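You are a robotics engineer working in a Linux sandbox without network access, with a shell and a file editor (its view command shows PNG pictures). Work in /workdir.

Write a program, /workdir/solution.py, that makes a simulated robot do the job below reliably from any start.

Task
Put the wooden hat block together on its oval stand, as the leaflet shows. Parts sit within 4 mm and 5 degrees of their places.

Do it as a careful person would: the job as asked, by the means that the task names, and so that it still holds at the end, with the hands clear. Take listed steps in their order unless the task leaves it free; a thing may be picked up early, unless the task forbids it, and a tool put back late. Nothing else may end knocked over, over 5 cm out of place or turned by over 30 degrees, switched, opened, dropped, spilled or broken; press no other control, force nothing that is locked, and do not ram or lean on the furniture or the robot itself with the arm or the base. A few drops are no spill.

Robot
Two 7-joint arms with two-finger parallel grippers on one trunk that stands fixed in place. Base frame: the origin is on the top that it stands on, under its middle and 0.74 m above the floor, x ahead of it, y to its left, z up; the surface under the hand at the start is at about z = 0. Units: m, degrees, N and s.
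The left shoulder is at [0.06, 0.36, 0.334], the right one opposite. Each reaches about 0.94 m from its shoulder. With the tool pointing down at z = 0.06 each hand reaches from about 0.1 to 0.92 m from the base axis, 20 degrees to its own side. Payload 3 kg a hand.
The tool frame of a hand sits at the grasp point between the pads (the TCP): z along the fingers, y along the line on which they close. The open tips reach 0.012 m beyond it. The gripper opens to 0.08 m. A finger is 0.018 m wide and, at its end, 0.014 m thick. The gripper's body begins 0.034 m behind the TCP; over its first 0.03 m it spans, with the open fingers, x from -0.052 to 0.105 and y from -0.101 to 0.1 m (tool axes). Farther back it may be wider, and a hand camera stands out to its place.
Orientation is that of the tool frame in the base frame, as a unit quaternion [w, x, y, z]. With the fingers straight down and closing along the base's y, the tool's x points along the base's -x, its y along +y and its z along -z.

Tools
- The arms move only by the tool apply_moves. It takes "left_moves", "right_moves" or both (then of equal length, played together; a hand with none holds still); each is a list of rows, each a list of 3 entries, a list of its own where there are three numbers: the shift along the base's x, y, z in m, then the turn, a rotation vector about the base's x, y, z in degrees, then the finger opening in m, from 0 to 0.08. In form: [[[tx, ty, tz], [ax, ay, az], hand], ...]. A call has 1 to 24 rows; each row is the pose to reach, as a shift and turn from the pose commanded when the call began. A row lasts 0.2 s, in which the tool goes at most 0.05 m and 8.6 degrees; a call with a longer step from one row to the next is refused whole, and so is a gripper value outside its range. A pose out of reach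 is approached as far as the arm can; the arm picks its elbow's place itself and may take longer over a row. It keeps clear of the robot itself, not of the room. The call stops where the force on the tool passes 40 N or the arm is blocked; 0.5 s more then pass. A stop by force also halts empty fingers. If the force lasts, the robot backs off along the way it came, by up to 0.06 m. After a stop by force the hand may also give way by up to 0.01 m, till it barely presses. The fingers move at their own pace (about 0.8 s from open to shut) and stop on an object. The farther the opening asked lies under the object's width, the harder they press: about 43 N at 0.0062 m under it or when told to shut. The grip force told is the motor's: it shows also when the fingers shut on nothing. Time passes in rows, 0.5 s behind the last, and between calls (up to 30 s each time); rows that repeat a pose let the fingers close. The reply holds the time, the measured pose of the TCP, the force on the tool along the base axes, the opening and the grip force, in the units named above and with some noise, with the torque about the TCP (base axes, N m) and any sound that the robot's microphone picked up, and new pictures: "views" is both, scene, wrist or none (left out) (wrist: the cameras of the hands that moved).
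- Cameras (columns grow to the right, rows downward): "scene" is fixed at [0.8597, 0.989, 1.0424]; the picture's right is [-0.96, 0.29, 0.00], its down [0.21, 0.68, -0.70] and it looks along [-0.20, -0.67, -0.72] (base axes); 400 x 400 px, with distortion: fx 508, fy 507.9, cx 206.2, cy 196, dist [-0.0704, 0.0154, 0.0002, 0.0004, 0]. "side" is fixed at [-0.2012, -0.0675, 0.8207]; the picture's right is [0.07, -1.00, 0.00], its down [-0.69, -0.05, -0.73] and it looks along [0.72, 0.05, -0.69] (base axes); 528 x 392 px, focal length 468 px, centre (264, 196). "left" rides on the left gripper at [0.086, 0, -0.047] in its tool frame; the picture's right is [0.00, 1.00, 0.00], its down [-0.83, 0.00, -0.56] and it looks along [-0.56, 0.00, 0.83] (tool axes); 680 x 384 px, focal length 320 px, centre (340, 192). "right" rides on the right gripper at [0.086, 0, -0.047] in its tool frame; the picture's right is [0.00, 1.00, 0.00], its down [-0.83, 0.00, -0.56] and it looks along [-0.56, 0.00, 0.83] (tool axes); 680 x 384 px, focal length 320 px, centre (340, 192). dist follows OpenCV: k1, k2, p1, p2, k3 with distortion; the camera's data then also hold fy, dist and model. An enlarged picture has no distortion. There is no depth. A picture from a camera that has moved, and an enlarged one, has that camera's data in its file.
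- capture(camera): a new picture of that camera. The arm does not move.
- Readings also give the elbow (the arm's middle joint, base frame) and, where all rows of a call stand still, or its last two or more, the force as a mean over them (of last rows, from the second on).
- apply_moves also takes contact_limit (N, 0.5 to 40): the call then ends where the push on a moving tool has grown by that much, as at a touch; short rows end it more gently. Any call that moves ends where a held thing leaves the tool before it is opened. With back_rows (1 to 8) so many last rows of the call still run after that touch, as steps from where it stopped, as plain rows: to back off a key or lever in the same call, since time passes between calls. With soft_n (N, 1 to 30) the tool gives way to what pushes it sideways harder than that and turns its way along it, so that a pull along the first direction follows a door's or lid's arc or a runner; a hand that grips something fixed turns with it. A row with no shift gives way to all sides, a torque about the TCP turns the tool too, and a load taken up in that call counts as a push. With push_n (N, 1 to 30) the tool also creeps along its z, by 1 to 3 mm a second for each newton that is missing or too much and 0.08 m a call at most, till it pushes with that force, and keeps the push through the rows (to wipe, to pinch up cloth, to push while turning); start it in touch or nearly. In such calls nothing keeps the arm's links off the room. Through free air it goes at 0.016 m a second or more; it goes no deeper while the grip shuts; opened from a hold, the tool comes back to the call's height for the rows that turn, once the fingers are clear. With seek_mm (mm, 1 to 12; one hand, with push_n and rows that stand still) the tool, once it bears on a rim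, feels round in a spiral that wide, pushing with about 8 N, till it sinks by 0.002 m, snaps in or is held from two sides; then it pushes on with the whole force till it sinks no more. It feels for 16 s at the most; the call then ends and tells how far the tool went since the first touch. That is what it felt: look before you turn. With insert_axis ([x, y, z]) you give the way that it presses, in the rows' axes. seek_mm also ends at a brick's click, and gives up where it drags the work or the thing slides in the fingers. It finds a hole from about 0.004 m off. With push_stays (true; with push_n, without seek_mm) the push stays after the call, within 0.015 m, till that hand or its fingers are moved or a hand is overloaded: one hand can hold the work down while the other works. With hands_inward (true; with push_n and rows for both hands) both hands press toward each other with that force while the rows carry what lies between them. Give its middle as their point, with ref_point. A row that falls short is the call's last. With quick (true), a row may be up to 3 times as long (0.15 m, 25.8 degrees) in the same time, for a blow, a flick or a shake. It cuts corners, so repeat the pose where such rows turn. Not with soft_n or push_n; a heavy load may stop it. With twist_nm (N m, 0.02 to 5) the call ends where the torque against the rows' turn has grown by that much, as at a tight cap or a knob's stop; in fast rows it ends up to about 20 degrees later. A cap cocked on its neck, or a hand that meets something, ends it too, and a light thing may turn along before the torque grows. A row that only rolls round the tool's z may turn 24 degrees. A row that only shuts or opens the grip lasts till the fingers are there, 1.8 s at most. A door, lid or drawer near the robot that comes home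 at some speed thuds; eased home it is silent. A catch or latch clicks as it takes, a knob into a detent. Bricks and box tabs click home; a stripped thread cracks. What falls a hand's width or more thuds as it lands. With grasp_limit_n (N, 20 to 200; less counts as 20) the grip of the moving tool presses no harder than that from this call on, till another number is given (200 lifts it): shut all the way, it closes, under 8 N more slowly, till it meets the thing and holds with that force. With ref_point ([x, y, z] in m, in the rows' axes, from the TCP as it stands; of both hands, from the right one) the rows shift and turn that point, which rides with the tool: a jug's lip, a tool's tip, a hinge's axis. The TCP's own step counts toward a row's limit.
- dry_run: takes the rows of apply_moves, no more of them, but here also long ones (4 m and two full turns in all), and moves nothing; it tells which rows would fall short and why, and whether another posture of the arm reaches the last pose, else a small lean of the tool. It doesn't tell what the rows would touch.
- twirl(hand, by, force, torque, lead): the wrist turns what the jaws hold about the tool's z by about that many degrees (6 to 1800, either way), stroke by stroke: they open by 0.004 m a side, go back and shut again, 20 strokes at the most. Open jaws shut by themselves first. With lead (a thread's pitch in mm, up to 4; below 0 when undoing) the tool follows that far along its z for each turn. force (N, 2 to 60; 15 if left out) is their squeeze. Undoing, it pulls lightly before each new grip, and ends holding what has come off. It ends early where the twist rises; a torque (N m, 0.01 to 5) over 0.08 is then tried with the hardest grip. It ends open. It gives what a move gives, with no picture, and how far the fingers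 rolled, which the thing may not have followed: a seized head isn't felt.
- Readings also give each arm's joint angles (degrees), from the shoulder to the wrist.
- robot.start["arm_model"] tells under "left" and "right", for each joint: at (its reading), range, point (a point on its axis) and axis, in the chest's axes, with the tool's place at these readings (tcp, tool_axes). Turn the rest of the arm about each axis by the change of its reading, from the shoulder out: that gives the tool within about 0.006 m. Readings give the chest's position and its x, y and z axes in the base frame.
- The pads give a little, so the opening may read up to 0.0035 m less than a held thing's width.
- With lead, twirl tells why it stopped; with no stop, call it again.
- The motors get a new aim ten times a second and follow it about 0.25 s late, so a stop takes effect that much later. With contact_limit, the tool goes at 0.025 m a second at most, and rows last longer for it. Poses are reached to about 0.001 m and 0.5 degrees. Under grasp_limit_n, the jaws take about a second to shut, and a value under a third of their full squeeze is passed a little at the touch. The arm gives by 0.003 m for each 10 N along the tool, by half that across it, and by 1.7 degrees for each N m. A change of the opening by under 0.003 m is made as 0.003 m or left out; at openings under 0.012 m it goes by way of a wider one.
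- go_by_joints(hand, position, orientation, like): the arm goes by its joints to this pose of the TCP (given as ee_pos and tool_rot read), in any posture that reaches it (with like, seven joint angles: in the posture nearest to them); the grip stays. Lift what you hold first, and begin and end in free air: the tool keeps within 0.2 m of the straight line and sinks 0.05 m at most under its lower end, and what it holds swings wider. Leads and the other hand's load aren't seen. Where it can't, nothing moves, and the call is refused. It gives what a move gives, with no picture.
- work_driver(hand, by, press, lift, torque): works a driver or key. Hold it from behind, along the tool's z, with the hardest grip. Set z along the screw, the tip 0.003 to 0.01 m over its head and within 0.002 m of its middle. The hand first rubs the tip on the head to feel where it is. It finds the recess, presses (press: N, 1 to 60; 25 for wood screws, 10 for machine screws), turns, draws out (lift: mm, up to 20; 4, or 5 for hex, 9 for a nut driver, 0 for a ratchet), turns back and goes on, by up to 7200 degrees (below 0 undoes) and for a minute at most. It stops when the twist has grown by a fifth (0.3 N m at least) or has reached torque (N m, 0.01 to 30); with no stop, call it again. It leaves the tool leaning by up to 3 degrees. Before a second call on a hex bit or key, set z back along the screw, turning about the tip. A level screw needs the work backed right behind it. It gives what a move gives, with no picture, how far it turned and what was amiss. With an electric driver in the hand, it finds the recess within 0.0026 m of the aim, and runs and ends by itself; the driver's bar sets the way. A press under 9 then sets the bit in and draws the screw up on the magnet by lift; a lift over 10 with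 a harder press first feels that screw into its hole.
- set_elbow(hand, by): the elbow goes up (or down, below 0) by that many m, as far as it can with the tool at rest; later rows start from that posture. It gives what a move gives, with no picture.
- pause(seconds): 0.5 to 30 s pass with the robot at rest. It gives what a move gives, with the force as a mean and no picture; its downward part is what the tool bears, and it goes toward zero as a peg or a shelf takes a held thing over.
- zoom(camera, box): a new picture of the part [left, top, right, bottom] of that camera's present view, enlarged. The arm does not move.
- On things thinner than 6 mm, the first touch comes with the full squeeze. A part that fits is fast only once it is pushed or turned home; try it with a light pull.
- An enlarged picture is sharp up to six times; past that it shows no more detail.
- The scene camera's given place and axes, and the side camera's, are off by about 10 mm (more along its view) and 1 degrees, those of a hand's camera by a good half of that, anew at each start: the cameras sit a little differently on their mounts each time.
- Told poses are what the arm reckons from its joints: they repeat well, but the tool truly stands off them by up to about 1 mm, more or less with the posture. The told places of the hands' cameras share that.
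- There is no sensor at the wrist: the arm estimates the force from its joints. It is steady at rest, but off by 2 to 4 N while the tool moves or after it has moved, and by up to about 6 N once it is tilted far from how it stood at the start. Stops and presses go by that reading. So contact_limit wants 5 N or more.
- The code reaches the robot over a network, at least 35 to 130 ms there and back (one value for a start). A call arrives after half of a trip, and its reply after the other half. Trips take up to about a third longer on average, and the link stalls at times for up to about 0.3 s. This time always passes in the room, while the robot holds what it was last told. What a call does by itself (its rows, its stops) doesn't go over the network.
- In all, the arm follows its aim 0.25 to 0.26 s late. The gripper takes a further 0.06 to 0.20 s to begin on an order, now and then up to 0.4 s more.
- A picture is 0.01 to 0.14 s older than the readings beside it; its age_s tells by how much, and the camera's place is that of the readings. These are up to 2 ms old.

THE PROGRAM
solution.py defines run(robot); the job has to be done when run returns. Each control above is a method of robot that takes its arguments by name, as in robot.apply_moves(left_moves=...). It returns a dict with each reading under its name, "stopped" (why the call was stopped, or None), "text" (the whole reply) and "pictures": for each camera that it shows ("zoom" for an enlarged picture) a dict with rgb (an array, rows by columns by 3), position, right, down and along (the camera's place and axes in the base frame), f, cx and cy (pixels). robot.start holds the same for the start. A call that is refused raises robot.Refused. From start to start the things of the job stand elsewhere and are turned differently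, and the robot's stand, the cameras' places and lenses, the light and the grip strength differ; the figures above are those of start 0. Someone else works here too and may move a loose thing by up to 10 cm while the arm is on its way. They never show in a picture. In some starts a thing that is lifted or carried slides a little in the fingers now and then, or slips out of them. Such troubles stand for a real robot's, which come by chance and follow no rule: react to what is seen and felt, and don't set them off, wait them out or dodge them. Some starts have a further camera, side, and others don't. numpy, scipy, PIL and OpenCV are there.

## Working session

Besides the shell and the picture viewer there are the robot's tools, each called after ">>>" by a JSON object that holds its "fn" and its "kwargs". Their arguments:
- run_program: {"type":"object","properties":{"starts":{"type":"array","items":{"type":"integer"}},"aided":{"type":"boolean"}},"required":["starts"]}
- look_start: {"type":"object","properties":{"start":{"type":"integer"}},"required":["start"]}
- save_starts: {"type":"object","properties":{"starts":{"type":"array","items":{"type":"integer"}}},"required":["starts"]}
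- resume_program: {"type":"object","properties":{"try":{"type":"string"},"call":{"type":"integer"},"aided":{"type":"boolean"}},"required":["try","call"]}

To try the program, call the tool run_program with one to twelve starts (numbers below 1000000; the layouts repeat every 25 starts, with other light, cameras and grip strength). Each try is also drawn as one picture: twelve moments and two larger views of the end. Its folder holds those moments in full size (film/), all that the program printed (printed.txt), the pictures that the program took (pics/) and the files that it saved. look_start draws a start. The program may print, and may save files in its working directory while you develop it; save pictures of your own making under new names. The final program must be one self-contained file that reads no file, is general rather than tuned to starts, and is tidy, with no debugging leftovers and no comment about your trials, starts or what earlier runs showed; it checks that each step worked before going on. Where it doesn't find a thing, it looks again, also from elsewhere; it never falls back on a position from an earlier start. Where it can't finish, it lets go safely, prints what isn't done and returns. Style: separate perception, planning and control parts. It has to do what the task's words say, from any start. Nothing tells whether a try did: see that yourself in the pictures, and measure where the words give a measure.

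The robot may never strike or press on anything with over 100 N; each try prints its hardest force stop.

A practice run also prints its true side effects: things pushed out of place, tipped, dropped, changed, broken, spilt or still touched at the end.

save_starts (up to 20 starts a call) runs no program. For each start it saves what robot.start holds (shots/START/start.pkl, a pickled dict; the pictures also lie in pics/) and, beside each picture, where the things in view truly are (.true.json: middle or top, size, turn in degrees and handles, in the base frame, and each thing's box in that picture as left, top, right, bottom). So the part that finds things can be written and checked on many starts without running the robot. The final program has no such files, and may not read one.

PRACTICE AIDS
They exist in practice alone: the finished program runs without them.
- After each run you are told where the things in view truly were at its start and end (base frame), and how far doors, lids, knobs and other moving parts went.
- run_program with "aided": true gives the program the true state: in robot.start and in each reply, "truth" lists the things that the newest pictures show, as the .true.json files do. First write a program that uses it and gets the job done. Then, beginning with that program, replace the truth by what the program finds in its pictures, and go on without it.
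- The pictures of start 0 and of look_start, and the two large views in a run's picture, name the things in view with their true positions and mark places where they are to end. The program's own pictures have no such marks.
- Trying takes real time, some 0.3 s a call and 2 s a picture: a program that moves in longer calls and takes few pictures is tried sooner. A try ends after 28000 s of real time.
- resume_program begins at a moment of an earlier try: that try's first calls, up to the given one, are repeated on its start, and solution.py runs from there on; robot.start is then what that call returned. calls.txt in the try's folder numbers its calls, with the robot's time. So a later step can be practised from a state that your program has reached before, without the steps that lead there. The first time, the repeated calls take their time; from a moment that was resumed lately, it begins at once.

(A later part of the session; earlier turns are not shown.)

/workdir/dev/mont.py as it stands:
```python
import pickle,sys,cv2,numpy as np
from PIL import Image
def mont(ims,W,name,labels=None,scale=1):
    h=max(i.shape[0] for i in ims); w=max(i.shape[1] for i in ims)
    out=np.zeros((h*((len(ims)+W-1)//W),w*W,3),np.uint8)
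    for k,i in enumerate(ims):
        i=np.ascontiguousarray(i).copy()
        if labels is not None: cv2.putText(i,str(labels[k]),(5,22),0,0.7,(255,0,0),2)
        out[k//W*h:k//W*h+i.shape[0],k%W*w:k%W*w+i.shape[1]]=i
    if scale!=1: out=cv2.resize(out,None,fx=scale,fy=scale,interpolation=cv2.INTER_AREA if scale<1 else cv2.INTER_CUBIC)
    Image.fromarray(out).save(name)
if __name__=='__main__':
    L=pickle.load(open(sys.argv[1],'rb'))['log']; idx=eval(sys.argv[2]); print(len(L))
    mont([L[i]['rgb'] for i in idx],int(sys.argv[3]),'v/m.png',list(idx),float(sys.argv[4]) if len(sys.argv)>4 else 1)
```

View /workdir/v/m.png

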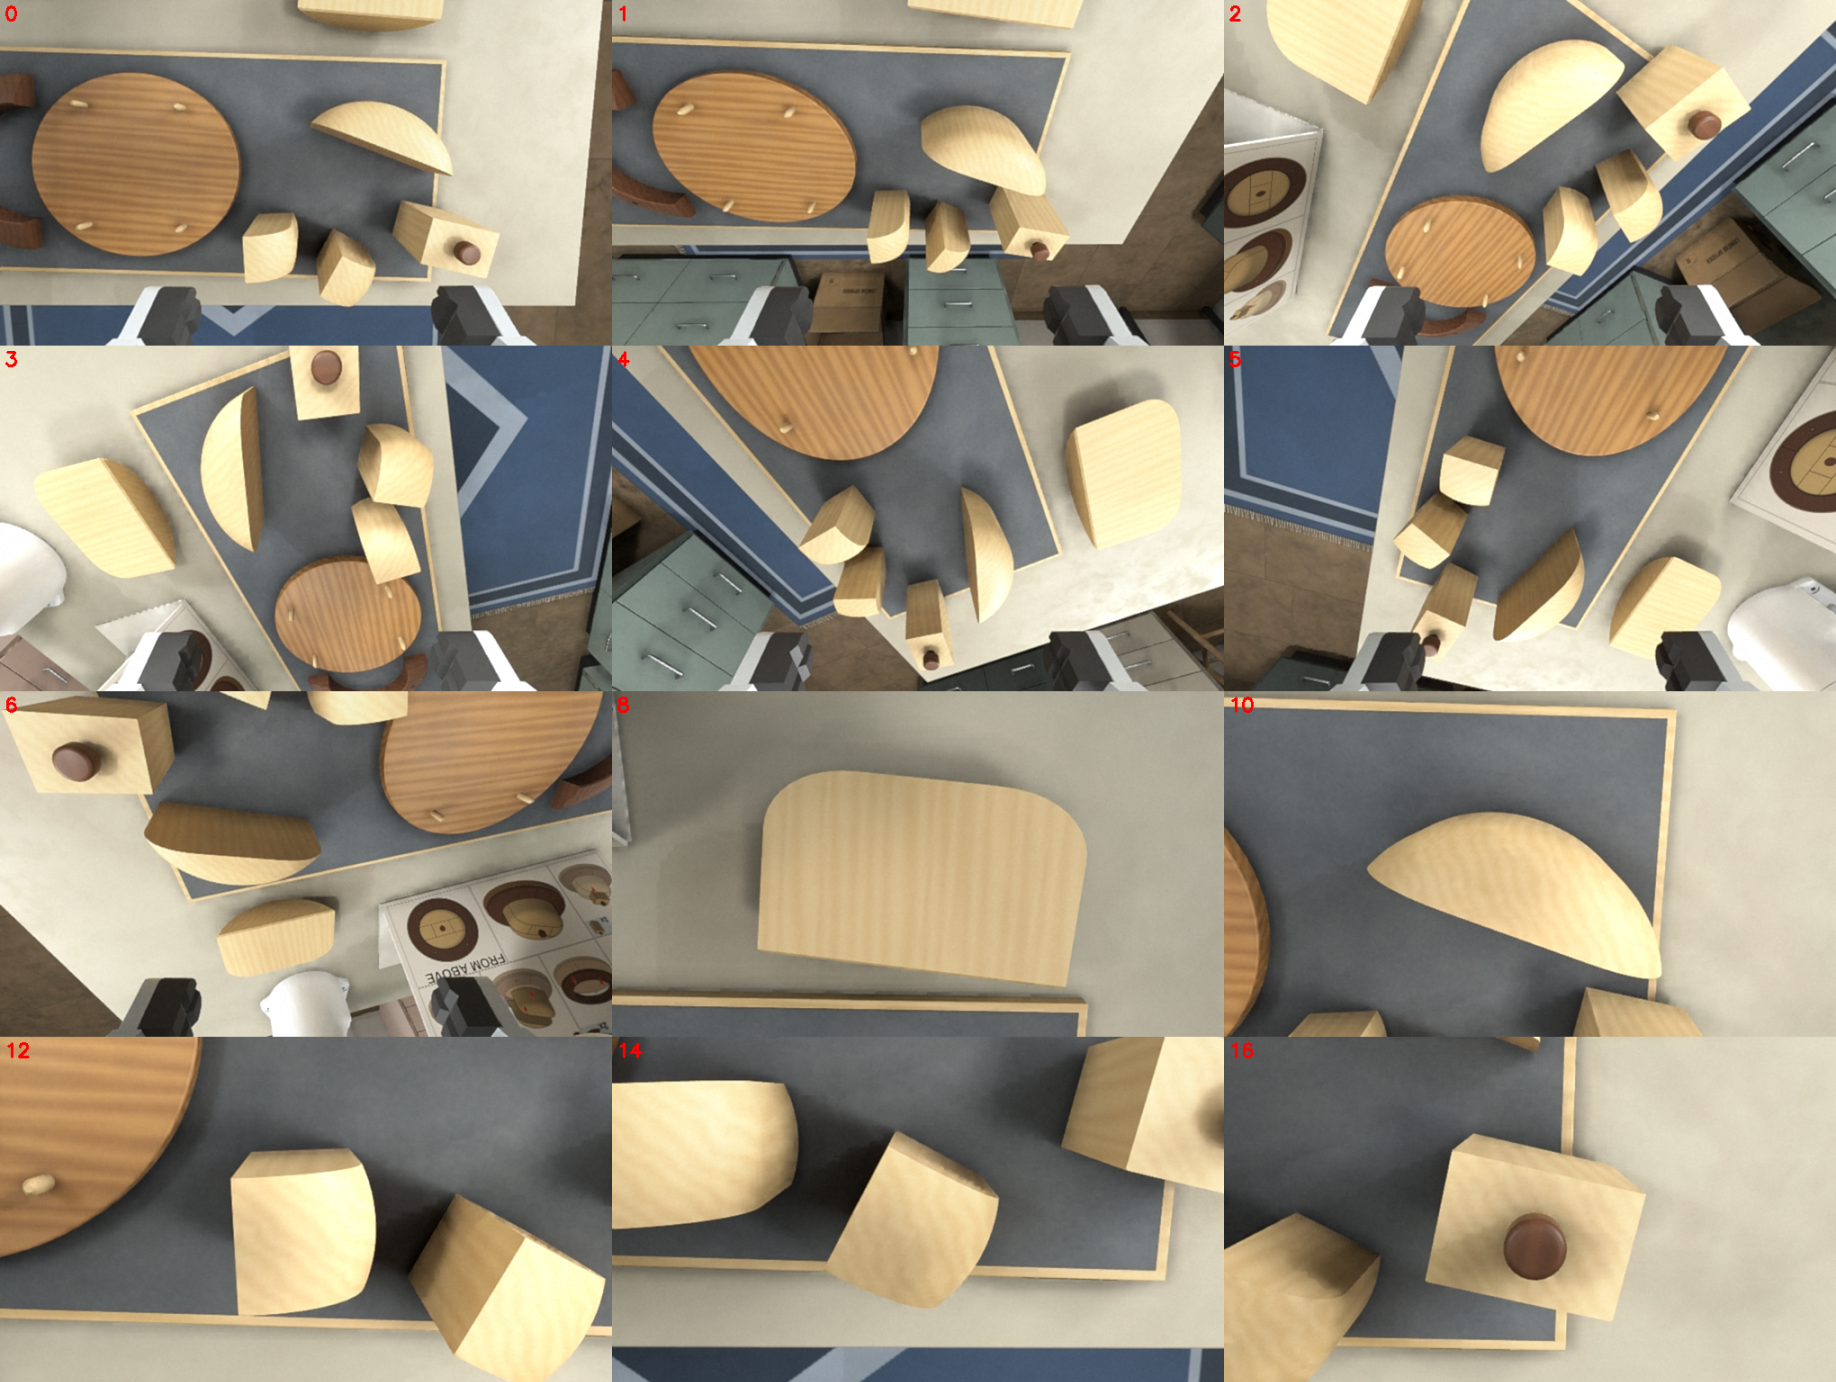

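```bash
cd /workdir; python dev/mont.py runs/004_start8/log.pkl "[17,18,21,22,26,27,28,29,30,31,32,36]" 3 0.9
```

```text
37
```

View /workdir/v/m.png

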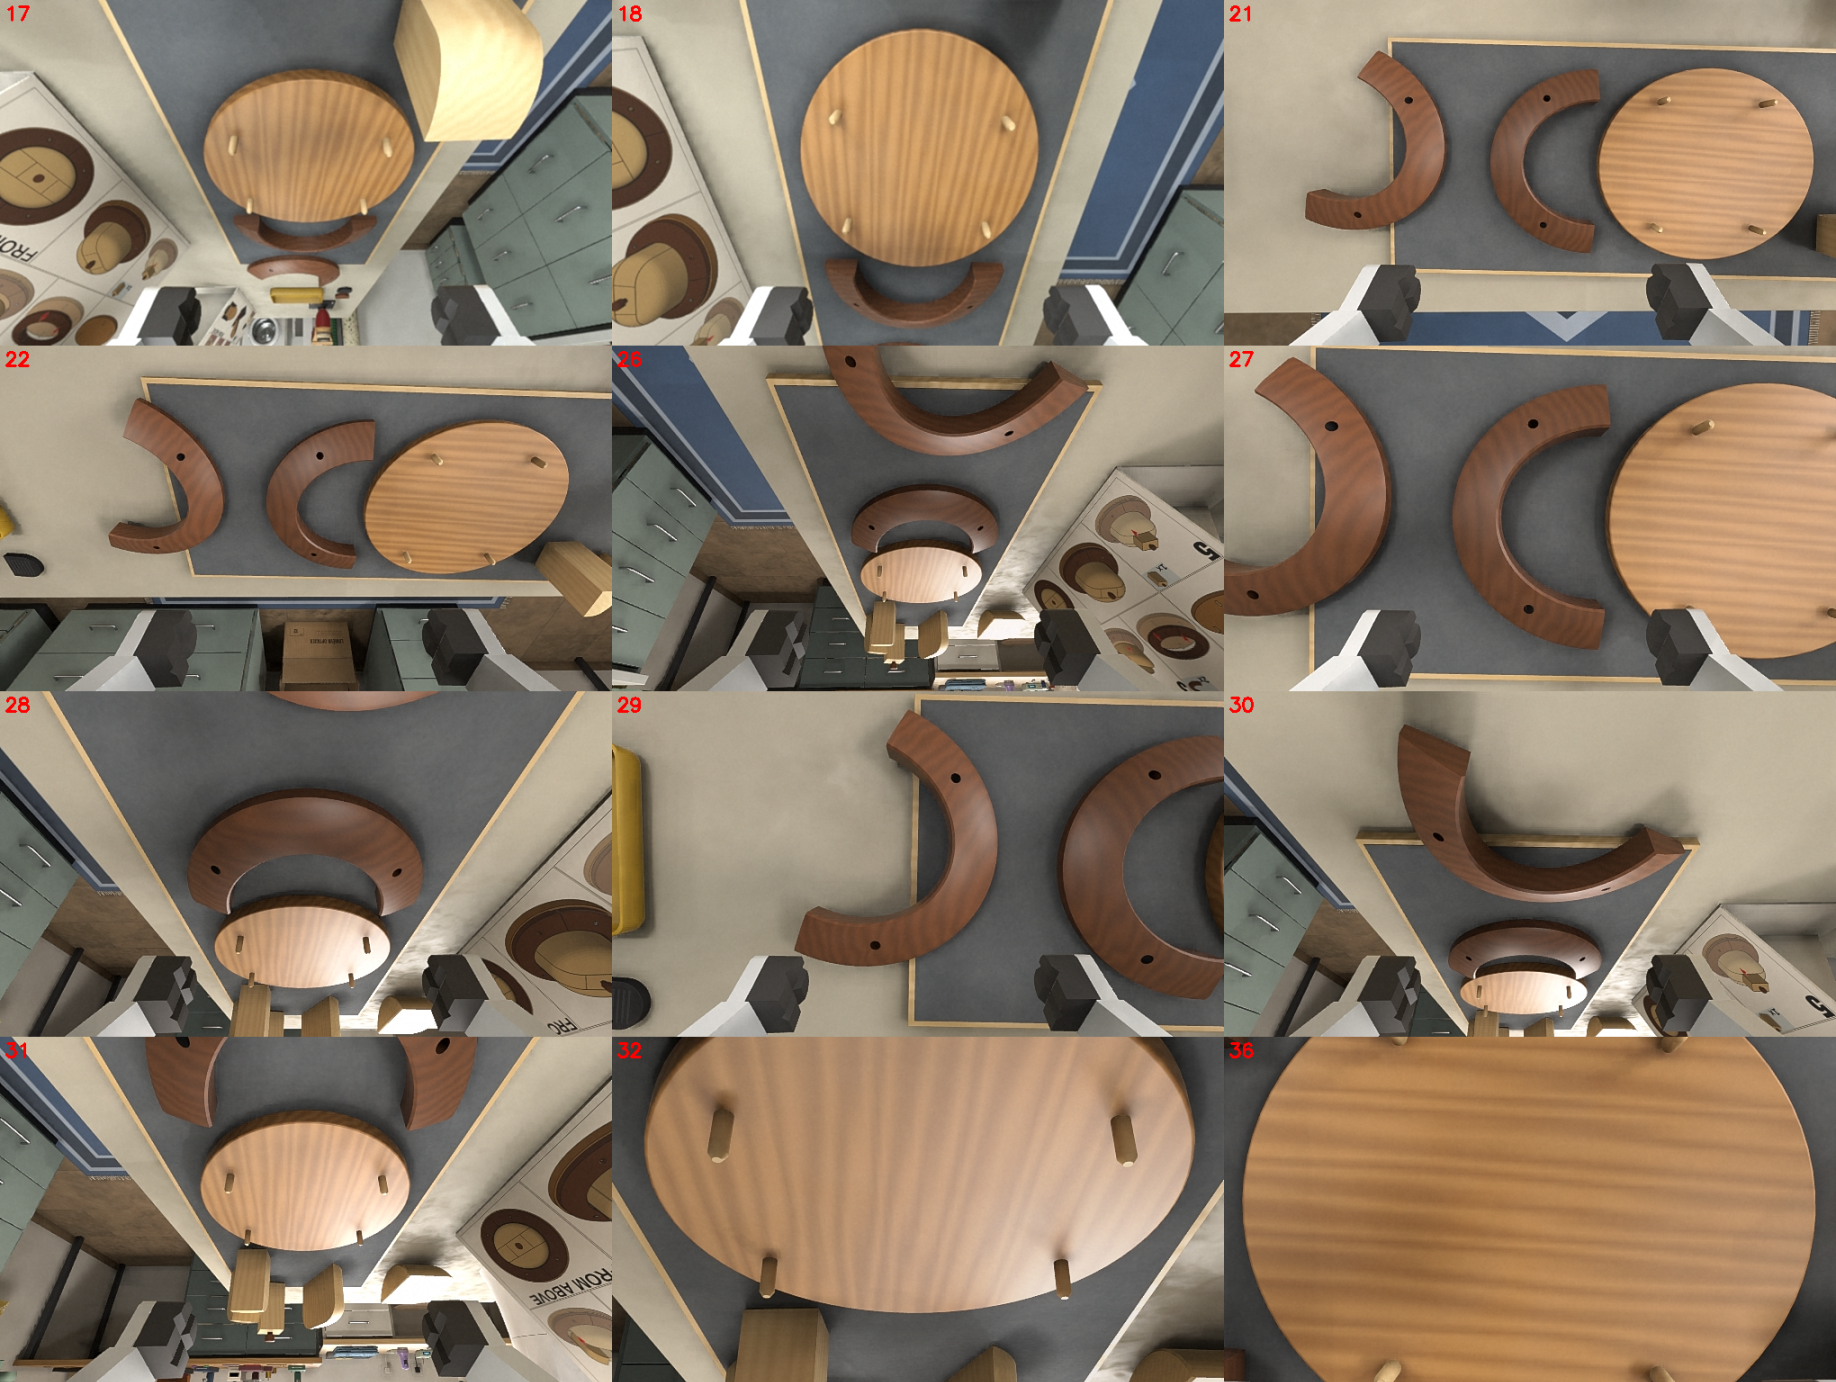

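```bash
cd /workdir; python -c "
import cv2,scipy,numpy;print(cv2.__version__,scipy.__version__,numpy.__version__)
import pickle,numpy as np
from PIL import Image
L=pickle.load(open('runs/004_start8/log.pkl','rb'))['log']
print({k:v for k,v in L[8].items() if k!='rgb'})
a=L[30]['rgb'][20:260,170:560]; b=L[32]['rgb'][40:180,60:200]; c=L[28]['rgb'][90:270,190:490]; d=L[6]['rgb'][0:130,0:210]
from dev.mont import mont
mont([cv2.resize(a,None,fx=2.5,fy=2.5,interpolation=cv2.INTER_CUBIC),cv2.resize(b,None,fx=4,fy=4,interpolation=cv2.INTER_CUBIC),cv2.resize(c,None,fx=3,fy=3,interpolation=cv2.INTER_CUBIC),cv2.resize(d,None,fx=4,fy=4,interpolation=cv2.INTER_CUBIC)],2,'v/m.png',scale=0.8)
"
```

```text
4.12.0 1.16.1 2.3.5
{'position': array([0.2284, 0.3781, 0.3011]), 'right': array([0.0032, 1.    , 0.0014]), 'down': array([ 0.9851, -0.0034,  0.1717]), 'along': array([ 1.718e-01,  8.000e-04, -9.851e-01]), 'f': 537.9, 'cx': 339.2, 'cy': 192.0, 'age_s': 0.142, 'cam': 'left', 'tag': 'z', 'zoom': True, 'read': {'stopped': None, 'time_s': 26.0, 'left_ee_pos': [0.2872, 0.3792, 0.2221], 'left_tool_rot': [-0.211, 0.002, 0.978, 0.001], 'left_wrist_force': [1.1, -0.8, -0.2], 'left_torque': [0.39, 0.15, -0.11], 'left_width': 0.0799, 'left_finger_force': 0.1, 'left_joint angles': [-66.1, -69.8, 65.5, 161.9, 42.5, 94.1, -48.2], 'left_elbow': [0.0131, 0.0691, 0.475], 'right_ee_pos': [0.4997, -0.45, 0.3497], 'right_tool_rot': [0.0, 0.0, 1.0, 0.0], 'right_wrist_force': [-0.4, 2.6, 0.4], 'right_torque': [-0.47, 0.01, -0.08], 'right_width': 0.0799, 'right_finger_force': 0.0, 'right_joint angles': [1.1, -18.2, -11.8, 135.2, -4.1, 62.7, -8.2], 'right_elbow': [0.0379, -0.3771, 0.659], "left joints allow a turn about the tool's z of": [260.0, -180.0], 'the left upper arm leant on something, up to 13 N':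 '', 'chest position': [-0.0001, -0.0001, 0.3341], 'chest axes': [[1.0, 0.0, 0.0], [0.0, 1.0, 0.0], [0.0, 0.0, 1.0]], 'stops so far': 1, 'truth': [{'name': 'oval block stand', 'centre': [0.512, 0.073, 0.03], 'size': [0.274, 0.244, 0.037], 'yaw': 89.0, 'tilt': 0, 'foot_top_z': [0.011, 0.048]}, {'name': 'brim half', 'centre': [0.507, -0.135, 0.026], 'size': [0.132, 0.236, 0.03], 'yaw': -91.0, 'tilt': 0, 'foot_top_z': [0.011, 0.041]}, {'name': 'brim half', 'centre': [0.502, -0.33, 0.026], 'size': [0.132, 0.236, 0.03], 'yaw': 64.0, 'tilt': 0, 'foot_top_z': [0.011, 0.041]}, {'name': 'long crown piece', 'centre': [0.277, 0.379, 0.025], 'size': [0.169, 0.05, 0.104], 'yaw': 84.0, 'tilt': 90, 'foot_top_z': [-0.006, 0.056]}, {'name': 'long crown piece', 'centre': [0.465, 0.392, 0.063], 'size': [0.169, 0.05, 0.104], 'yaw': 69.0, 'tilt': 0, 'foot_top_z': [0.011, 0.115]}, {'name': 'short crown piece', 'centre': [0.602, 0.261, 0.063], 'size': [0.054, 0.05, 0.104], 'yaw': 93.0, 'tilt': 0, 'foot_top_z': [0.011, 0.115]}, {'name': 'short crown piece', 'centre': [0.634, 0.349, 0.063], 'size': [0.054, 0.05, 0.104], 'yaw': 62.0, 'tilt': 0, 'foot_top_z': [0.011, 0.115]}, {'name': 'key piece', 'centre': [0.591, 0.46, 0.073], 'size': [0.072, 0.05, 0.124], 'yaw': -103.0, 'tilt': 0, 'foot_top_z': [0.011, 0.135]}, {'name': 'yellow scrap tray', 'centre': [0.48, -0.655, 0.013], 'size': [0.13, 0.17, 0.025], 'yaw': 90.0, 'tilt': 0, 'foot_top_z': [0.0, 0.025]}, {'name': 'black heel tip', 'centre': [0.635, -0.614, 0.005], 'size': [0.048, 0.047, 0.009], 'yaw': 84.0, 'tilt': 0, 'foot_top_z': [0.0, 0.009]}, {'name': 'leaflet', 'centre': [0.171, -0.011, 0.133], 'size': [0.42, 0.193, 0.265], 'yaw': 91.0, 'tilt': 0, 'foot_top_z': [0.0, 0.265]}, {'name': 'hat board', 'centre': [0.512, 0.073, 0.006], 'size': [0.82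, 0.31, 0.011], 'yaw': 89.0, 'tilt': 0, 'foot_top_z': [0.0, 0.011]}, {'name': 'brown heel lift', 'centre': [0.635, -0.701, 0.005], 'size': [0.052, 0.05, 0.009], 'yaw': 98.0, 'tilt': 0, 'foot_top_z': [0.0, 0.009]}]}}
```

View /workdir/v/m.png

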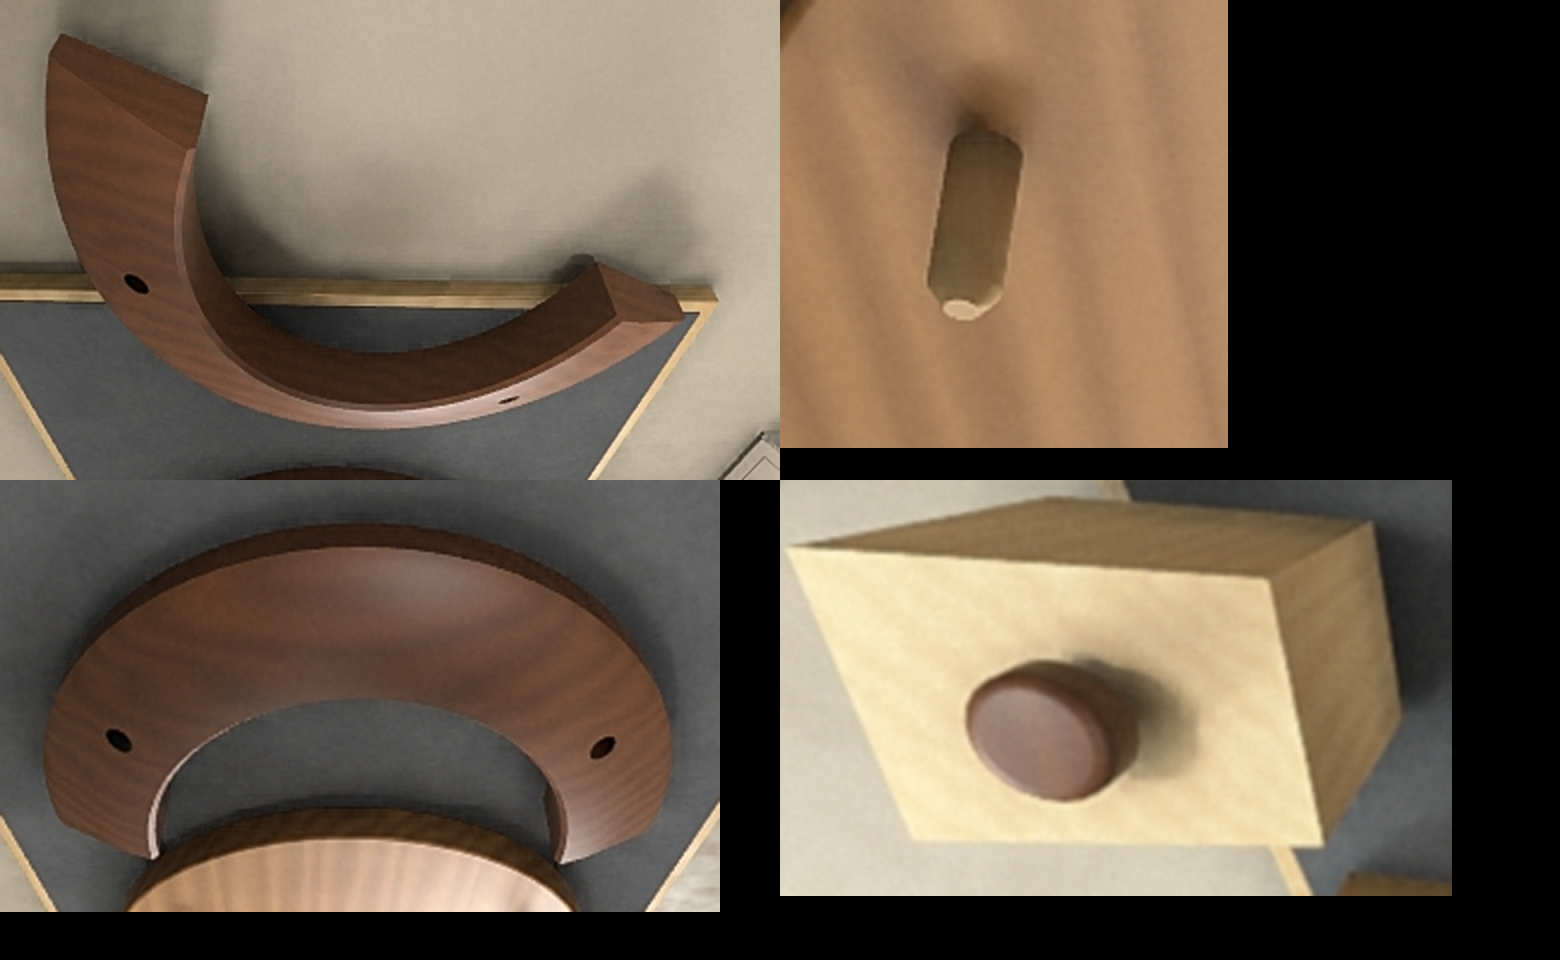

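```bash
cd /workdir; mkdir -p src; cat > src/a_geometry.py <<'EOF'
import itertools
from dataclasses import dataclass, field

import cv2
import numpy as np
from scipy.spatial import ConvexHull
from scipy.spatial.transform import Rotation

# ======================================================================================
# Geometry: poses are 4 x 4 matrices, lengths are in metres and angles in degrees
# ======================================================================================

X, Y, Z = np.eye(3)


def unit(v):
    v = np.asarray(v, float)
    return v / np.maximum(np.linalg.norm(v, axis=-1, keepdims=True), 1e-12)


def pose(position=(0, 0, 0), rotation=None):
    T = np.eye(4)
    T[:3, 3] = position
    if rotation is not None:
        T[:3, :3] = rotation
    return T


def turn(axis, degrees):
    return pose(rotation=cv2.Rodrigues(np.radians(degrees) * unit(axis))[0])


def inverse(T):
    return pose(-T[:3, :3].T @ T[:3, 3], T[:3, :3].T)


def apply(T, points):
    return np.asarray(points) @ T[:3, :3].T + T[:3, 3]


def shifted(T, shift):
    return pose(shift) @ T


def nudged(T, twist):
    """T shifted by twist[:3] and turned about its own origin by twist[3:] (radians)."""
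    return pose(T[:3, 3] + twist[:3], cv2.Rodrigues(np.asarray(twist[3:], float))[0] @ T[:3, :3])


def twist_between(A, B):
    """The twist that nudges A into B."""
    return np.r_[B[:3, 3] - A[:3, 3], Rotation.from_matrix(B[:3, :3] @ A[:3, :3].T).as_rotvec()]


def gap_between(A, B):
    """Distance and angle from one pose to another."""
    twist = twist_between(A, B)
    return np.linalg.norm(twist[:3]), np.degrees(np.linalg.norm(twist[3:]))


def between(A, B, share):
    return nudged(A, share * twist_between(A, B))


def angle_between(a, b):
    return np.degrees(np.arccos(np.clip(unit(a) @ unit(b), -1, 1)))


def heading(v):
    return np.degrees(np.arctan2(v[1], v[0]))


def box_corners(low, high):
    return np.array(list(itertools.product(*zip(low, high))), float)


class Solid:
    """A convex body, kept as its corners and its faces' planes."""

    def __init__(self, points):
        self.hull = ConvexHull(points)
        self.corners = self.hull.points[self.hull.vertices]
        planes = self.hull.equations
        self.planes = planes[np.unique(planes.round(4), axis=0, return_index=True)[1]]
        self.centre = (self.corners.min(0) + self.corners.max(0)) / 2
        self.radius = np.linalg.norm(self.corners - self.centre, axis=1).max()

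    def distance(self, points):
        """How far outside the points lie at least; below zero inside."""
        return (points @ self.planes[:, :3].T + self.planes[:, 3]).max(-1)

    def hides(self, eye, points, grow=0.0):
        """Which of the sight lines from the eye to the points pass through the body."""
        rays = points - eye
        reach = np.clip(rays @ (self.centre - eye) / (rays * rays).sum(1), 0, 1)
        near = np.linalg.norm(eye + reach[:, None] * rays - self.centre, axis=1) < self.radius + max(2 * grow, 0)
        hidden = np.zeros(len(points), bool)
        if near.any():
            height = self.planes[:, :3] @ eye + self.planes[:, 3] - grow
            rate = rays[near] @ self.planes[:, :3].T
            crossing = -height / np.where(np.abs(rate) < 1e-12, 1e-12, rate)
            enter = np.where(rate <= -1e-12, crossing, 0).max(1)
            leave = np.where(rate > -1e-12, crossing, 1).min(1)
            hidden[near] = np.maximum(enter, 0) < np.minimum(leave, 1)
        return hidden

    def skin(self, spacing):
        """Points all over the surface, about that far apart."""
        points = []
        for a, b, c in self.hull.points[self.hull.simplices]:
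            n = int(np.ceil(max(np.linalg.norm(b - a), np.linalg.norm(c - a), np.linalg.norm(c - b)) / spacing * 1.5))
            i, j = np.nonzero(np.add.outer(np.arange(n + 1), np.arange(n + 1)) <= n)
            points.append(a + np.outer(i / n, b - a) + np.outer(j / n, c - a))
        return thinned(np.vstack([self.corners] + points), spacing)


def thinned(points, spacing):
    return points[np.sort(np.unique(np.round(points / spacing), axis=0, return_index=True)[1])]

EOF
cat > dev/shapes_fit.py <<'EOF'
import sys; sys.path.insert(0,'/workdir')
from src.a_geometry import *
import pickle
P=dict(ca=.09,cb=.075,ch=.104,sh=.035,sra=.04,srb=.04,sp=2.0,ly=.025,sx=.036,sy=.025,kx=.036,ky=.025,kxb=.036,kyb=.025,kh=.104,
 nr=.011,nh=.124,nl=.113,nc=.0015,nn=.008,
 ba=.132,bb=.118,ia=.092,ib=.077,bh=.03,oh=.011,cw=.003,chh=.003,bx=0.0003,hx=.065,hy=.083,hr=.005,hz=.02,
 ta=.137,tb=.122,th=.018,tc=0.001,px=.065,py=.083,pr=.004,ph=.037,pc=.002,
 ox=.41,oy=.155,oz=.011,rim=.007,rz=.011)
def ring(a,b,z,t): return np.c_[a*np.cos(t),b*np.sin(t),np.full(len(t),z)]
def crown_rings(P):
    yield P['ca'],P['cb'],0
    for u in np.linspace(0,np.pi/2,9):
        c,s=max(np.cos(u),0)**(2/P['sp']),np.sin(u)**(2/P['sp'])
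        yield P['ca']-P['sra']*(1-c),P['cb']-P['srb']*(1-c),P['ch']-P['sh']*(1-s)
def lathe(prof,n=20,at=(0,0)):
    t=np.arange(n)*2*np.pi/n
    return np.vstack([ring(r,r,z,t) for r,z in prof])+[at[0],at[1],0]
def parts(kind,P):
    "list of convex point sets, list of marks (polyline, normal)"
    if kind=='long':
        o=[]
        for a,b,z in crown_rings(P):
            t0=np.arcsin(P['ly']/b); o.append(ring(a,b,z,np.linspace(t0,np.pi-t0,25)))
        return [np.vstack(o)-[0,.05,0]],[]
    if kind=='short':
        o=[np.array([[P['sx'],s*P['sy'],z] for s in(-1,1) for z in (0,P['ch'])])]
        for a,b,z in crown_rings(P):
            t0=np.arcsin(P['sy']/b); r=ring(a,b,z,np.linspace(-t0,t0,9)); r[:,0]=np.maximum(r[:,0],P['sx']+1e-4); o.append(r)
        return [np.vstack(o)-[.063,0,0]],[]
    if kind=='key':
        b=np.array([[s*x,t*y,z] for s in(-1,1) for t in(-1,1) for x,y,z in((P['kxb'],P['kyb'],0),(P['kx'],P['ky'],P['kh']))])
        return [b,lathe([(P['nr'],P['nl']),(P['nr'],P['nh']-P['nc']),(P['nr']-P['nc'],P['nh'])]),lathe([(P['nn'],P['kh']),(P['nn'],P['nl'])])],[]
    if kind=='stand':
        t=np.arange(96)*2*np.pi/96
        o=[np.vstack([ring(P['ta'],P['tb'],z,t) for z in(0,P['th'])])]
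        for s in(-1,1):
            for u in (-1,1): o.append(lathe([(P['pr'],P['th']),(P['pr'],P['ph']-P['pc']),(P['pr']-P['pc'],P['ph'])],12,(s*P['px'],u*P['py'])))
        return o,[]
    if kind=='board':
        c=np.array([[1,1],[-1,1],[-1,-1],[1,-1],[1,1]])*[P['ox']-P['rim'],P['oy']-P['rim']]
        return [box_corners([-P['ox'],-P['oy'],0],[P['ox'],P['oy'],P['oz']])],[(np.c_[c,np.full(5,P['rz'])],Z)]
def brim_grid(P,n=49):
    t=np.linspace(-np.pi/2,np.pi/2,n)
    G=np.stack([ring(a,b,z,t) for a,b,z in [(P['ia'],P['ib'],0),(P['ba'],P['bb'],0),(P['ba'],P['bb'],P['oh']),(P['ia']+P['cw'],P['ib']+P['cw'],P['bh']),(P['ia'],P['ib'],P['bh']-P['chh'])]],1)
    G[[0,-1],:,0]=P['bx']
    return G
def brim_holes(P):
    o=[]
    for s in(-1,1):
        a,b=(P['ia']+P['ba'])/2,(P['ib']+P['bb'])/2
        out=unit([P['hx']/a**2,s*P['hy']/b**2,0]); sl=(P['bh']-P['oh'])/(P['ba']-P['ia']-P['cw'])
        t=np.linspace(0,2*np.pi,13); c=ring(P['hr'],P['hr'],0,t); c[:,2]=-sl*(c@out)
        o.append((c+[P['hx'],s*P['hy'],P['hz']],unit(Z+sl*out)))
    return o
def verts(kind,P):
    if kind=='brim': return np.vstack([brim_grid(P).reshape(-1,3)]+[m for m,_ in brim_holes(P)])
    a,m=parts(kind,P); return np.vstack(a+[x for x,_ in m])
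class Shape:
    def __init__(s,kind,P):
        s.kind=kind; s.V=verts(kind,P); E=[];N1=[];N2=[];C=[]; off=0
        if kind=='brim':
            G=brim_grid(P); n,m=G.shape[:2]; marks=brim_holes(P)
            s.solids=[Solid(G[i:i+4].reshape(-1,3)) for i in range(0,n-1,3)]
            F=np.zeros((n-1,m,3))
            for i in range(n-1):
                for j in range(m):
                    k=(j+1)%m; f=unit(np.cross(G[i+1,k]-G[i,j],G[i+1,j]-G[i,k])); cen=G[i:i+2].mean((0,1))
                    F[i,j]=f*np.sign(f@((G[i,j]+G[i+1,k])/2-cen))
            for i in range(n-1):
                for j in range(m): E.append((i*m+j,(i+1)*m+j)); N1.append(F[i,j]); N2.append(F[i,j-1]); C.append(True)
            for i in range(n):
                for j in range(m):
                    E.append((i*m+j,i*m+(j+1)%m)); N1.append(F[i-1,j] if i>0 else -X); N2.append(F[i,j] if i<n-1 else -X); C.append(i in(0,n-1))
            off=n*m
        else:
            sets,marks=parts(kind,P); s.solids=[]
            for pts in sets:
                so=Solid(pts); s.solids.append(so); h=so.hull
                for f,(tri,nb) in enumerate(zip(h.simplices,h.neighbors)):
                    for k in range(3):
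                        if nb[k]>f:
                            n1,n2=h.equations[f,:3],h.equations[nb[k],:3]
                            if n1@n2<0.999999: E.append((off+tri[k-1],off+tri[k-2])); N1.append(n1); N2.append(n2); C.append(n1@n2<0.6)
                off+=len(pts)
        for line,nrm in marks:
            for i in range(len(line)-1): E.append((off+i,off+i+1)); N1.append(nrm); N2.append(nrm); C.append(True)
            off+=len(line)
        s.E=np.array(E); s.N1=np.array(N1); s.N2=np.array(N2); s.C=np.array(C)
class View:
    def __init__(s,p):
        s.p=p; s.cam=p['cam']; s.f=p['f']; s.c=np.array([p['cx'],p['cy']])
        R=np.c_[p['right'],p['down'],p['along']]; u,_,v=np.linalg.svd(R); s.told=pose(p['position'],u@v)
        lab=cv2.cvtColor(p['rgb'].astype(np.float32)/255,cv2.COLOR_RGB2Lab)*np.float32([1,1.3,1.3])
        s.img=cv2.GaussianBlur(lab,(0,0),0.7); s.d=np.zeros(6)
    def T(s,M): return s.told@nudged(np.eye(4),M[s.cam])@nudged(np.eye(4),s.d)
PIX=-0.5
def measure(v,M,bodies,r,gap=3):
    Tc=v.T(M); Ti=inverse(Tc); out=[]
    for bi,(sh,T) in enumerate(bodies):
        eye=apply(inverse(T),Tc[:3,3]); a,b=sh.V[sh.E[:,0]],sh.V[sh.E[:,1]]; d=unit(eye-(a+b)/2)
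        c1,c2=(sh.N1*d).sum(1),(sh.N2*d).sum(1)
        sel=((c1>0)!=(c2>0))|(sh.C&(c1>0.12)&(c2>0.12))
        A,B=apply(Ti@T,a),apply(Ti@T,b); sel&=(A[:,2]>.02)&(B[:,2]>.02)
        idx=np.nonzero(sel)[0]
        if not len(idx): continue
        ua,ub=A[idx,:2]/A[idx,2:]*v.f,B[idx,:2]/B[idx,2:]*v.f; L=np.linalg.norm(ub-ua,axis=1); cum=np.cumsum(L)
        at=np.arange(gap/2,cum[-1],gap); k=np.searchsorted(cum,at); t=1-(cum[k]-at)/L[k]; e=idx[k]
        Xl=a[e]+t[:,None]*(b[e]-a[e]); Xw=apply(T,Xl); Xc=apply(Ti,Xw); uv=Xc[:,:2]/Xc[:,2:]*v.f+v.c+PIX
        n=unit((ub-ua)[k][:,::-1]*[1,-1])
        no=(sh.N1[e]+sh.N2[e])@(Ti@T)[:3,:3].T; X2=Xc+1e-4*no; du=X2[:,:2]/X2[:,2:]-Xc[:,:2]/Xc[:,2:]; n*=np.where((du*n).sum(1)<0,-1,1)[:,None]
        H,W=v.img.shape[:2]; ok=(uv>3).all(1)&(uv<[W-4,H-4]).all(1)
        if not v.p['zoom']: ok&=~((uv[:,1]>280)&(np.abs(uv[:,0]-340)>70)&(np.abs(uv[:,0]-340)<290))
        for bj,(s2,T2) in enumerate(bodies):
            ey=apply(inverse(T2),Tc[:3,3]); Pl=apply(inverse(T2),Xw)
            for so in s2.solids: ok&=~so.hides(ey,Pl,-0.0006)
        if not ok.any(): continue
        sil=((c1>0)!=(c2>0))[e][ok]
        e,t,Xl,uv,n=e[ok],t[ok],Xl[ok],uv[ok],n[ok]
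        offs=np.arange(-r-1,r+1.01,0.5); g=(uv[:,None]+offs[None,:,None]*n[:,None]).astype(np.float32)
        tg=n[:,::-1]*[1,-1]
        prof=sum(cv2.remap(v.img,(g+q*tg[:,None]).astype(np.float32),None,cv2.INTER_CUBIC,borderMode=cv2.BORDER_REPLICATE) for q in(-1,0,1))/3
        G=np.linalg.norm(prof[:,2:]-prof[:,:-2],axis=2); o=offs[1:-1]
        pk=(G[:,1:-1]>=G[:,:-2])&(G[:,1:-1]>G[:,2:]); sc=pk*np.minimum(G[:,1:-1],12)*np.exp(-0.5*(o[1:-1]/(0.7*r))**2)
        j=sc.argmax(1)+1; i=np.arange(len(j)); g0,gm,gp=G[i,j],G[i,j-1],G[i,j+1]
        sub=0.5*np.clip(0.5*(gm-gp)/np.minimum(gm-2*g0+gp,-1e-6),-.5,.5); w=np.clip((g0-1.2)/4,0,1)*(sc.max(1)>0)
        out.append(dict(v=v,b=bi,e=e,t=t,uv=uv,n=n,tgt=uv+(o[j]+sub)[:,None]*n,w=w,sil=sil,off=o[j]+sub))
    return out
def local(m,sh,V=None):
    V=sh.V if V is None else V; E=sh.E[m['e']]; return V[E[:,0]]*(1-m['t'][:,None])+V[E[:,1]]*m['t'][:,None]
def solve(views,M,bodies,meas,sig,P,free,prior=None,iters=3,vs=(0.0004,0.0008)):
    nb=len(bodies); cams=sorted(M); N=6*(nb+len(cams)+len(views))+len(free); kinds={sh.kind for sh,_ in bodies}
    dV={k:{f:(verts(k,{**P,f:P[f]+1e-5})-verts(k,P))/1e-5 for f in free} for k in kinds}
    for it in range(iters):
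        Hs=np.zeros((N,N)); g=np.zeros(N); rs=[]
        for m in meas:
            v=m['v']; sh,T=bodies[m['b']]; Tc=v.T(M); Xw=apply(T,local(m,sh)); Xc=apply(inverse(Tc),Xw); n=m['n']
            r=((Xc[:,:2]/Xc[:,2:]*v.f+v.c+PIX-m['tgt'])*n).sum(1); m['r']=r
            Jc=np.c_[n,-(n*Xc[:,:2]).sum(1)/Xc[:,2]]*v.f/Xc[:,2:]; Jw=Jc@Tc[:3,:3].T
            Jcam=-np.c_[Jc,np.cross(Xc,Jc)]; Jl=Jw@T[:3,:3]
            J=np.c_[Jw,np.cross(Xw-T[:3,3],Jw),Jcam,Jcam]
            if free: J=np.c_[J,np.stack([(local(m,sh,dV[sh.kind][f])*Jl).sum(1) for f in free],1)]
            ix=np.r_[6*m['b']+np.arange(6),6*(nb+cams.index(v.cam))+np.arange(6),6*(nb+len(cams)+views.index(v))+np.arange(6),N-len(free)+np.arange(len(free))].astype(int)
            w=m['w']/(1+(r/sig)**2)**2/max(sig,1)**2
            Hs[np.ix_(ix,ix)]+=J.T@(J*w[:,None]); g[ix]+=J.T@(w*r); rs.append(np.abs(r[m['w']>.5]))
        def pr(i,val,s): Hs[i,i]+=1/s**2; g[i]+=val/s**2
        for b in range(nb):
            for k in range(6): pr(6*b+k,0,0.01 if k<3 else 0.1)
            if prior and prior.get(b) is not None:
                T=bodies[b][1]; pr(6*b+2,T[2,3]-prior[b],2e-5); pr(6*b+3,-T[1,2],1e-4); pr(6*b+4,T[0,2],1e-4)
        for c,cam in enumerate(cams):
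            for k in range(6): pr(6*(nb+c)+k,M[cam][k],0.006 if k<3 else 0.012)
        for c,v in enumerate(views):
            for k in range(6): pr(6*(nb+len(cams)+c)+k,v.d[k],vs[0] if k<3 else vs[1])
        for k,f in enumerate(free): pr(N-len(free)+k,0,0.002 if f!='sp' else 0.2)
        x=-np.linalg.solve(Hs,g)
        for k,f in enumerate(free): P[f]+=x[N-len(free)+k]
        for b in range(nb):
            bodies[b][1]=nudged(bodies[b][1],x[6*b:6*b+6])
            if free: bodies[b][0].V=verts(bodies[b][0].kind,P)
        for c,cam in enumerate(cams): M[cam]=M[cam]+x[6*(nb+c):6*(nb+c)+6]
        for c,v in enumerate(views): v.d=v.d+x[6*(nb+len(cams)+c):][:6]
    rs=np.concatenate(rs); return np.median(rs),(rs<1).mean()
def draw(v,meas,S=2):
    im=cv2.resize(v.p['rgb'],None,fx=S,fy=S,interpolation=cv2.INTER_CUBIC)
    for m in meas:
        if m['v'] is v:
            for u,o,w in zip(m['uv'],m['off'],m['w']):
                q=np.round((u+.5)*S-.5).astype(int); cv2.circle(im,tuple(int(a) for a in q),1 if S>2 else 0,(0,255,0) if abs(o)<.7 and w>.3 else (255,0,0) if w>.3 else (0,0,255),-1)
    return im
def from_truth(t,P):
    kind={'oval':'stand','brim':'brim','long':'long','shor':'short','key ':'key','hat ':'board'}.get(t['name'][:4])
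    if not kind: return None
    sh=Shape(kind,P); c=(sh.V.min(0)+sh.V.max(0))/2
    T=pose(t['centre'])@turn(Z,t['yaw'])
    if t['tilt']>60: T=T@turn(X,-90)
    return [sh,T@pose(-c)]
EOF
cat > dev/fit1.py <<'EOF'
from shapes_fit import *
from mont import mont
D=pickle.load(open('/workdir/runs/004_start8/log.pkl','rb'))
views=[View(p) for p in D['log']]
bodies=[b for b in (from_truth(t,P) for t in D['start']['truth']) if b]
M={'left':np.zeros(6),'right':np.zeros(6)}
prior={i:(0 if b[0].kind=='board' else .011) for i,b in enumerate(bodies) if b[1][2,2]>.9}
nz=[v for v in views if not v.p['zoom']]
for r in (14,14,10,10,7,5,5,3,3):
    meas=[m for v in nz for m in measure(v,M,bodies,r,6)]
    print(r,solve(nz,M,bodies,meas,r/2,P,[],prior,vs=(1e-4,2e-4)),{k:(np.round(m[:3]*1e3,1),np.round(np.degrees(m[3:]),2)) for k,m in M.items()})
for sh,T in bodies: print(sh.kind,np.round(T[:3,3],4),round(heading(T[:3,0]),1))
meas=[m for v in views for m in measure(v,M,bodies,3,3)]
mont([draw(views[i],meas) for i in (3,8,28,19)],2,'/workdir/v/m.png',scale=.75)
pickle.dump((M,[(b[0].kind,b[1]) for b in bodies]),open('/workdir/v/fit1.pkl','wb'))
EOF
cd dev; time python fit1.py
```

```text
14 (np.float64(1.275200291393988), np.float64(0.39826222876057377)) {'left': (array([-4. , -4.6, -1.4]), array([-0.34,  0.4 ,  0.06])), 'right': (array([-2.9,  1.3, -3.5]), array([0.07, 0.49, 0.17]))}
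14 (np.float64(1.1311343797417952), np.float64(0.45618443092656263)) {'left': (array([-4.1, -4.8, -1.2]), array([-0.33,  0.4 ,  0.05])), 'right': (array([-2.9,  1.6, -3.9]), array([0.1 , 0.45, 0.19]))}
10 (np.float64(0.9669061922683605), np.float64(0.5138980953643555)) {'left': (array([-4.1, -4.9, -0.6]), array([-0.33,  0.39,  0.05])), 'right': (array([-2.9,  1.9, -3.7]), array([0.13, 0.45, 0.17]))}
10 (np.float64(0.9585138402861662), np.float64(0.5182881094198103)) {'left': (array([-4.1, -4.9, -0.5]), array([-0.32,  0.39,  0.05])), 'right': (array([-2.8,  1.8, -3.7]), array([0.13, 0.44, 0.16]))}
7 (np.float64(0.8505781363998746), np.float64(0.5801884705570057)) {'left': (array([-4.1, -4.6, -0.2]), array([-0.26,  0.38,  0.04])), 'right': (array([-2.7,  2.1, -3.6]), array([0.18, 0.43, 0.15]))}
5 (np.float64(0.7739328512311552), np.float64(0.6308133028960208)) {'left': (array([-4.1, -4.3, -0.1]), array([-0.21,  0.39,  0.03])), 'right': (array([-2.8,  2.5, -3.6]), array([0.23, 0.42, 0.15]))}
5 (np.float64(0.7650629898049368), np.float64(0.6367873789888849)) {'left': (array([-4.1, -4.3, -0. ]), array([-0.2 ,  0.39,  0.03])), 'right': (array([-2.8,  2.6, -3.6]), array([0.24, 0.43, 0.14]))}
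3 (np.float64(0.6486822913900632), np.float64(0.696929544000731)) {'left': (array([-4.2, -4.2, -0. ]), array([-0.16,  0.41,  0.02])), 'right': (array([-2.9,  3. , -3.6]), array([0.29, 0.43, 0.12]))}
3 (np.float64(0.6166838640640411), np.float64(0.7050082553659879)) {'left': (array([-4.3, -4.2, -0. ]), array([-0.16,  0.42,  0.02])), 'right': (array([-3. ,  3.1, -3.6]), array([0.3 , 0.44, 0.11]))}
stand [0.5126 0.0715 0.011 ] 90.9
brim [ 0.5087 -0.0696  0.011 ] -91.2
brim [ 0.4736 -0.392   0.011 ] 63.9
long [0.3277 0.373  0.0232] 83.9
long [0.4643 0.3911 0.011 ] 69.4
short [0.6022 0.2594 0.011 ] 92.5
short [0.6336 0.3474 0.011 ] 62.1
key [0.5905 0.4587 0.011 ] -103.1
board [0.512  0.0718 0.    ] 88.5
real	0m13.098s
user	0m16.388s
sys	0m0.647s
```

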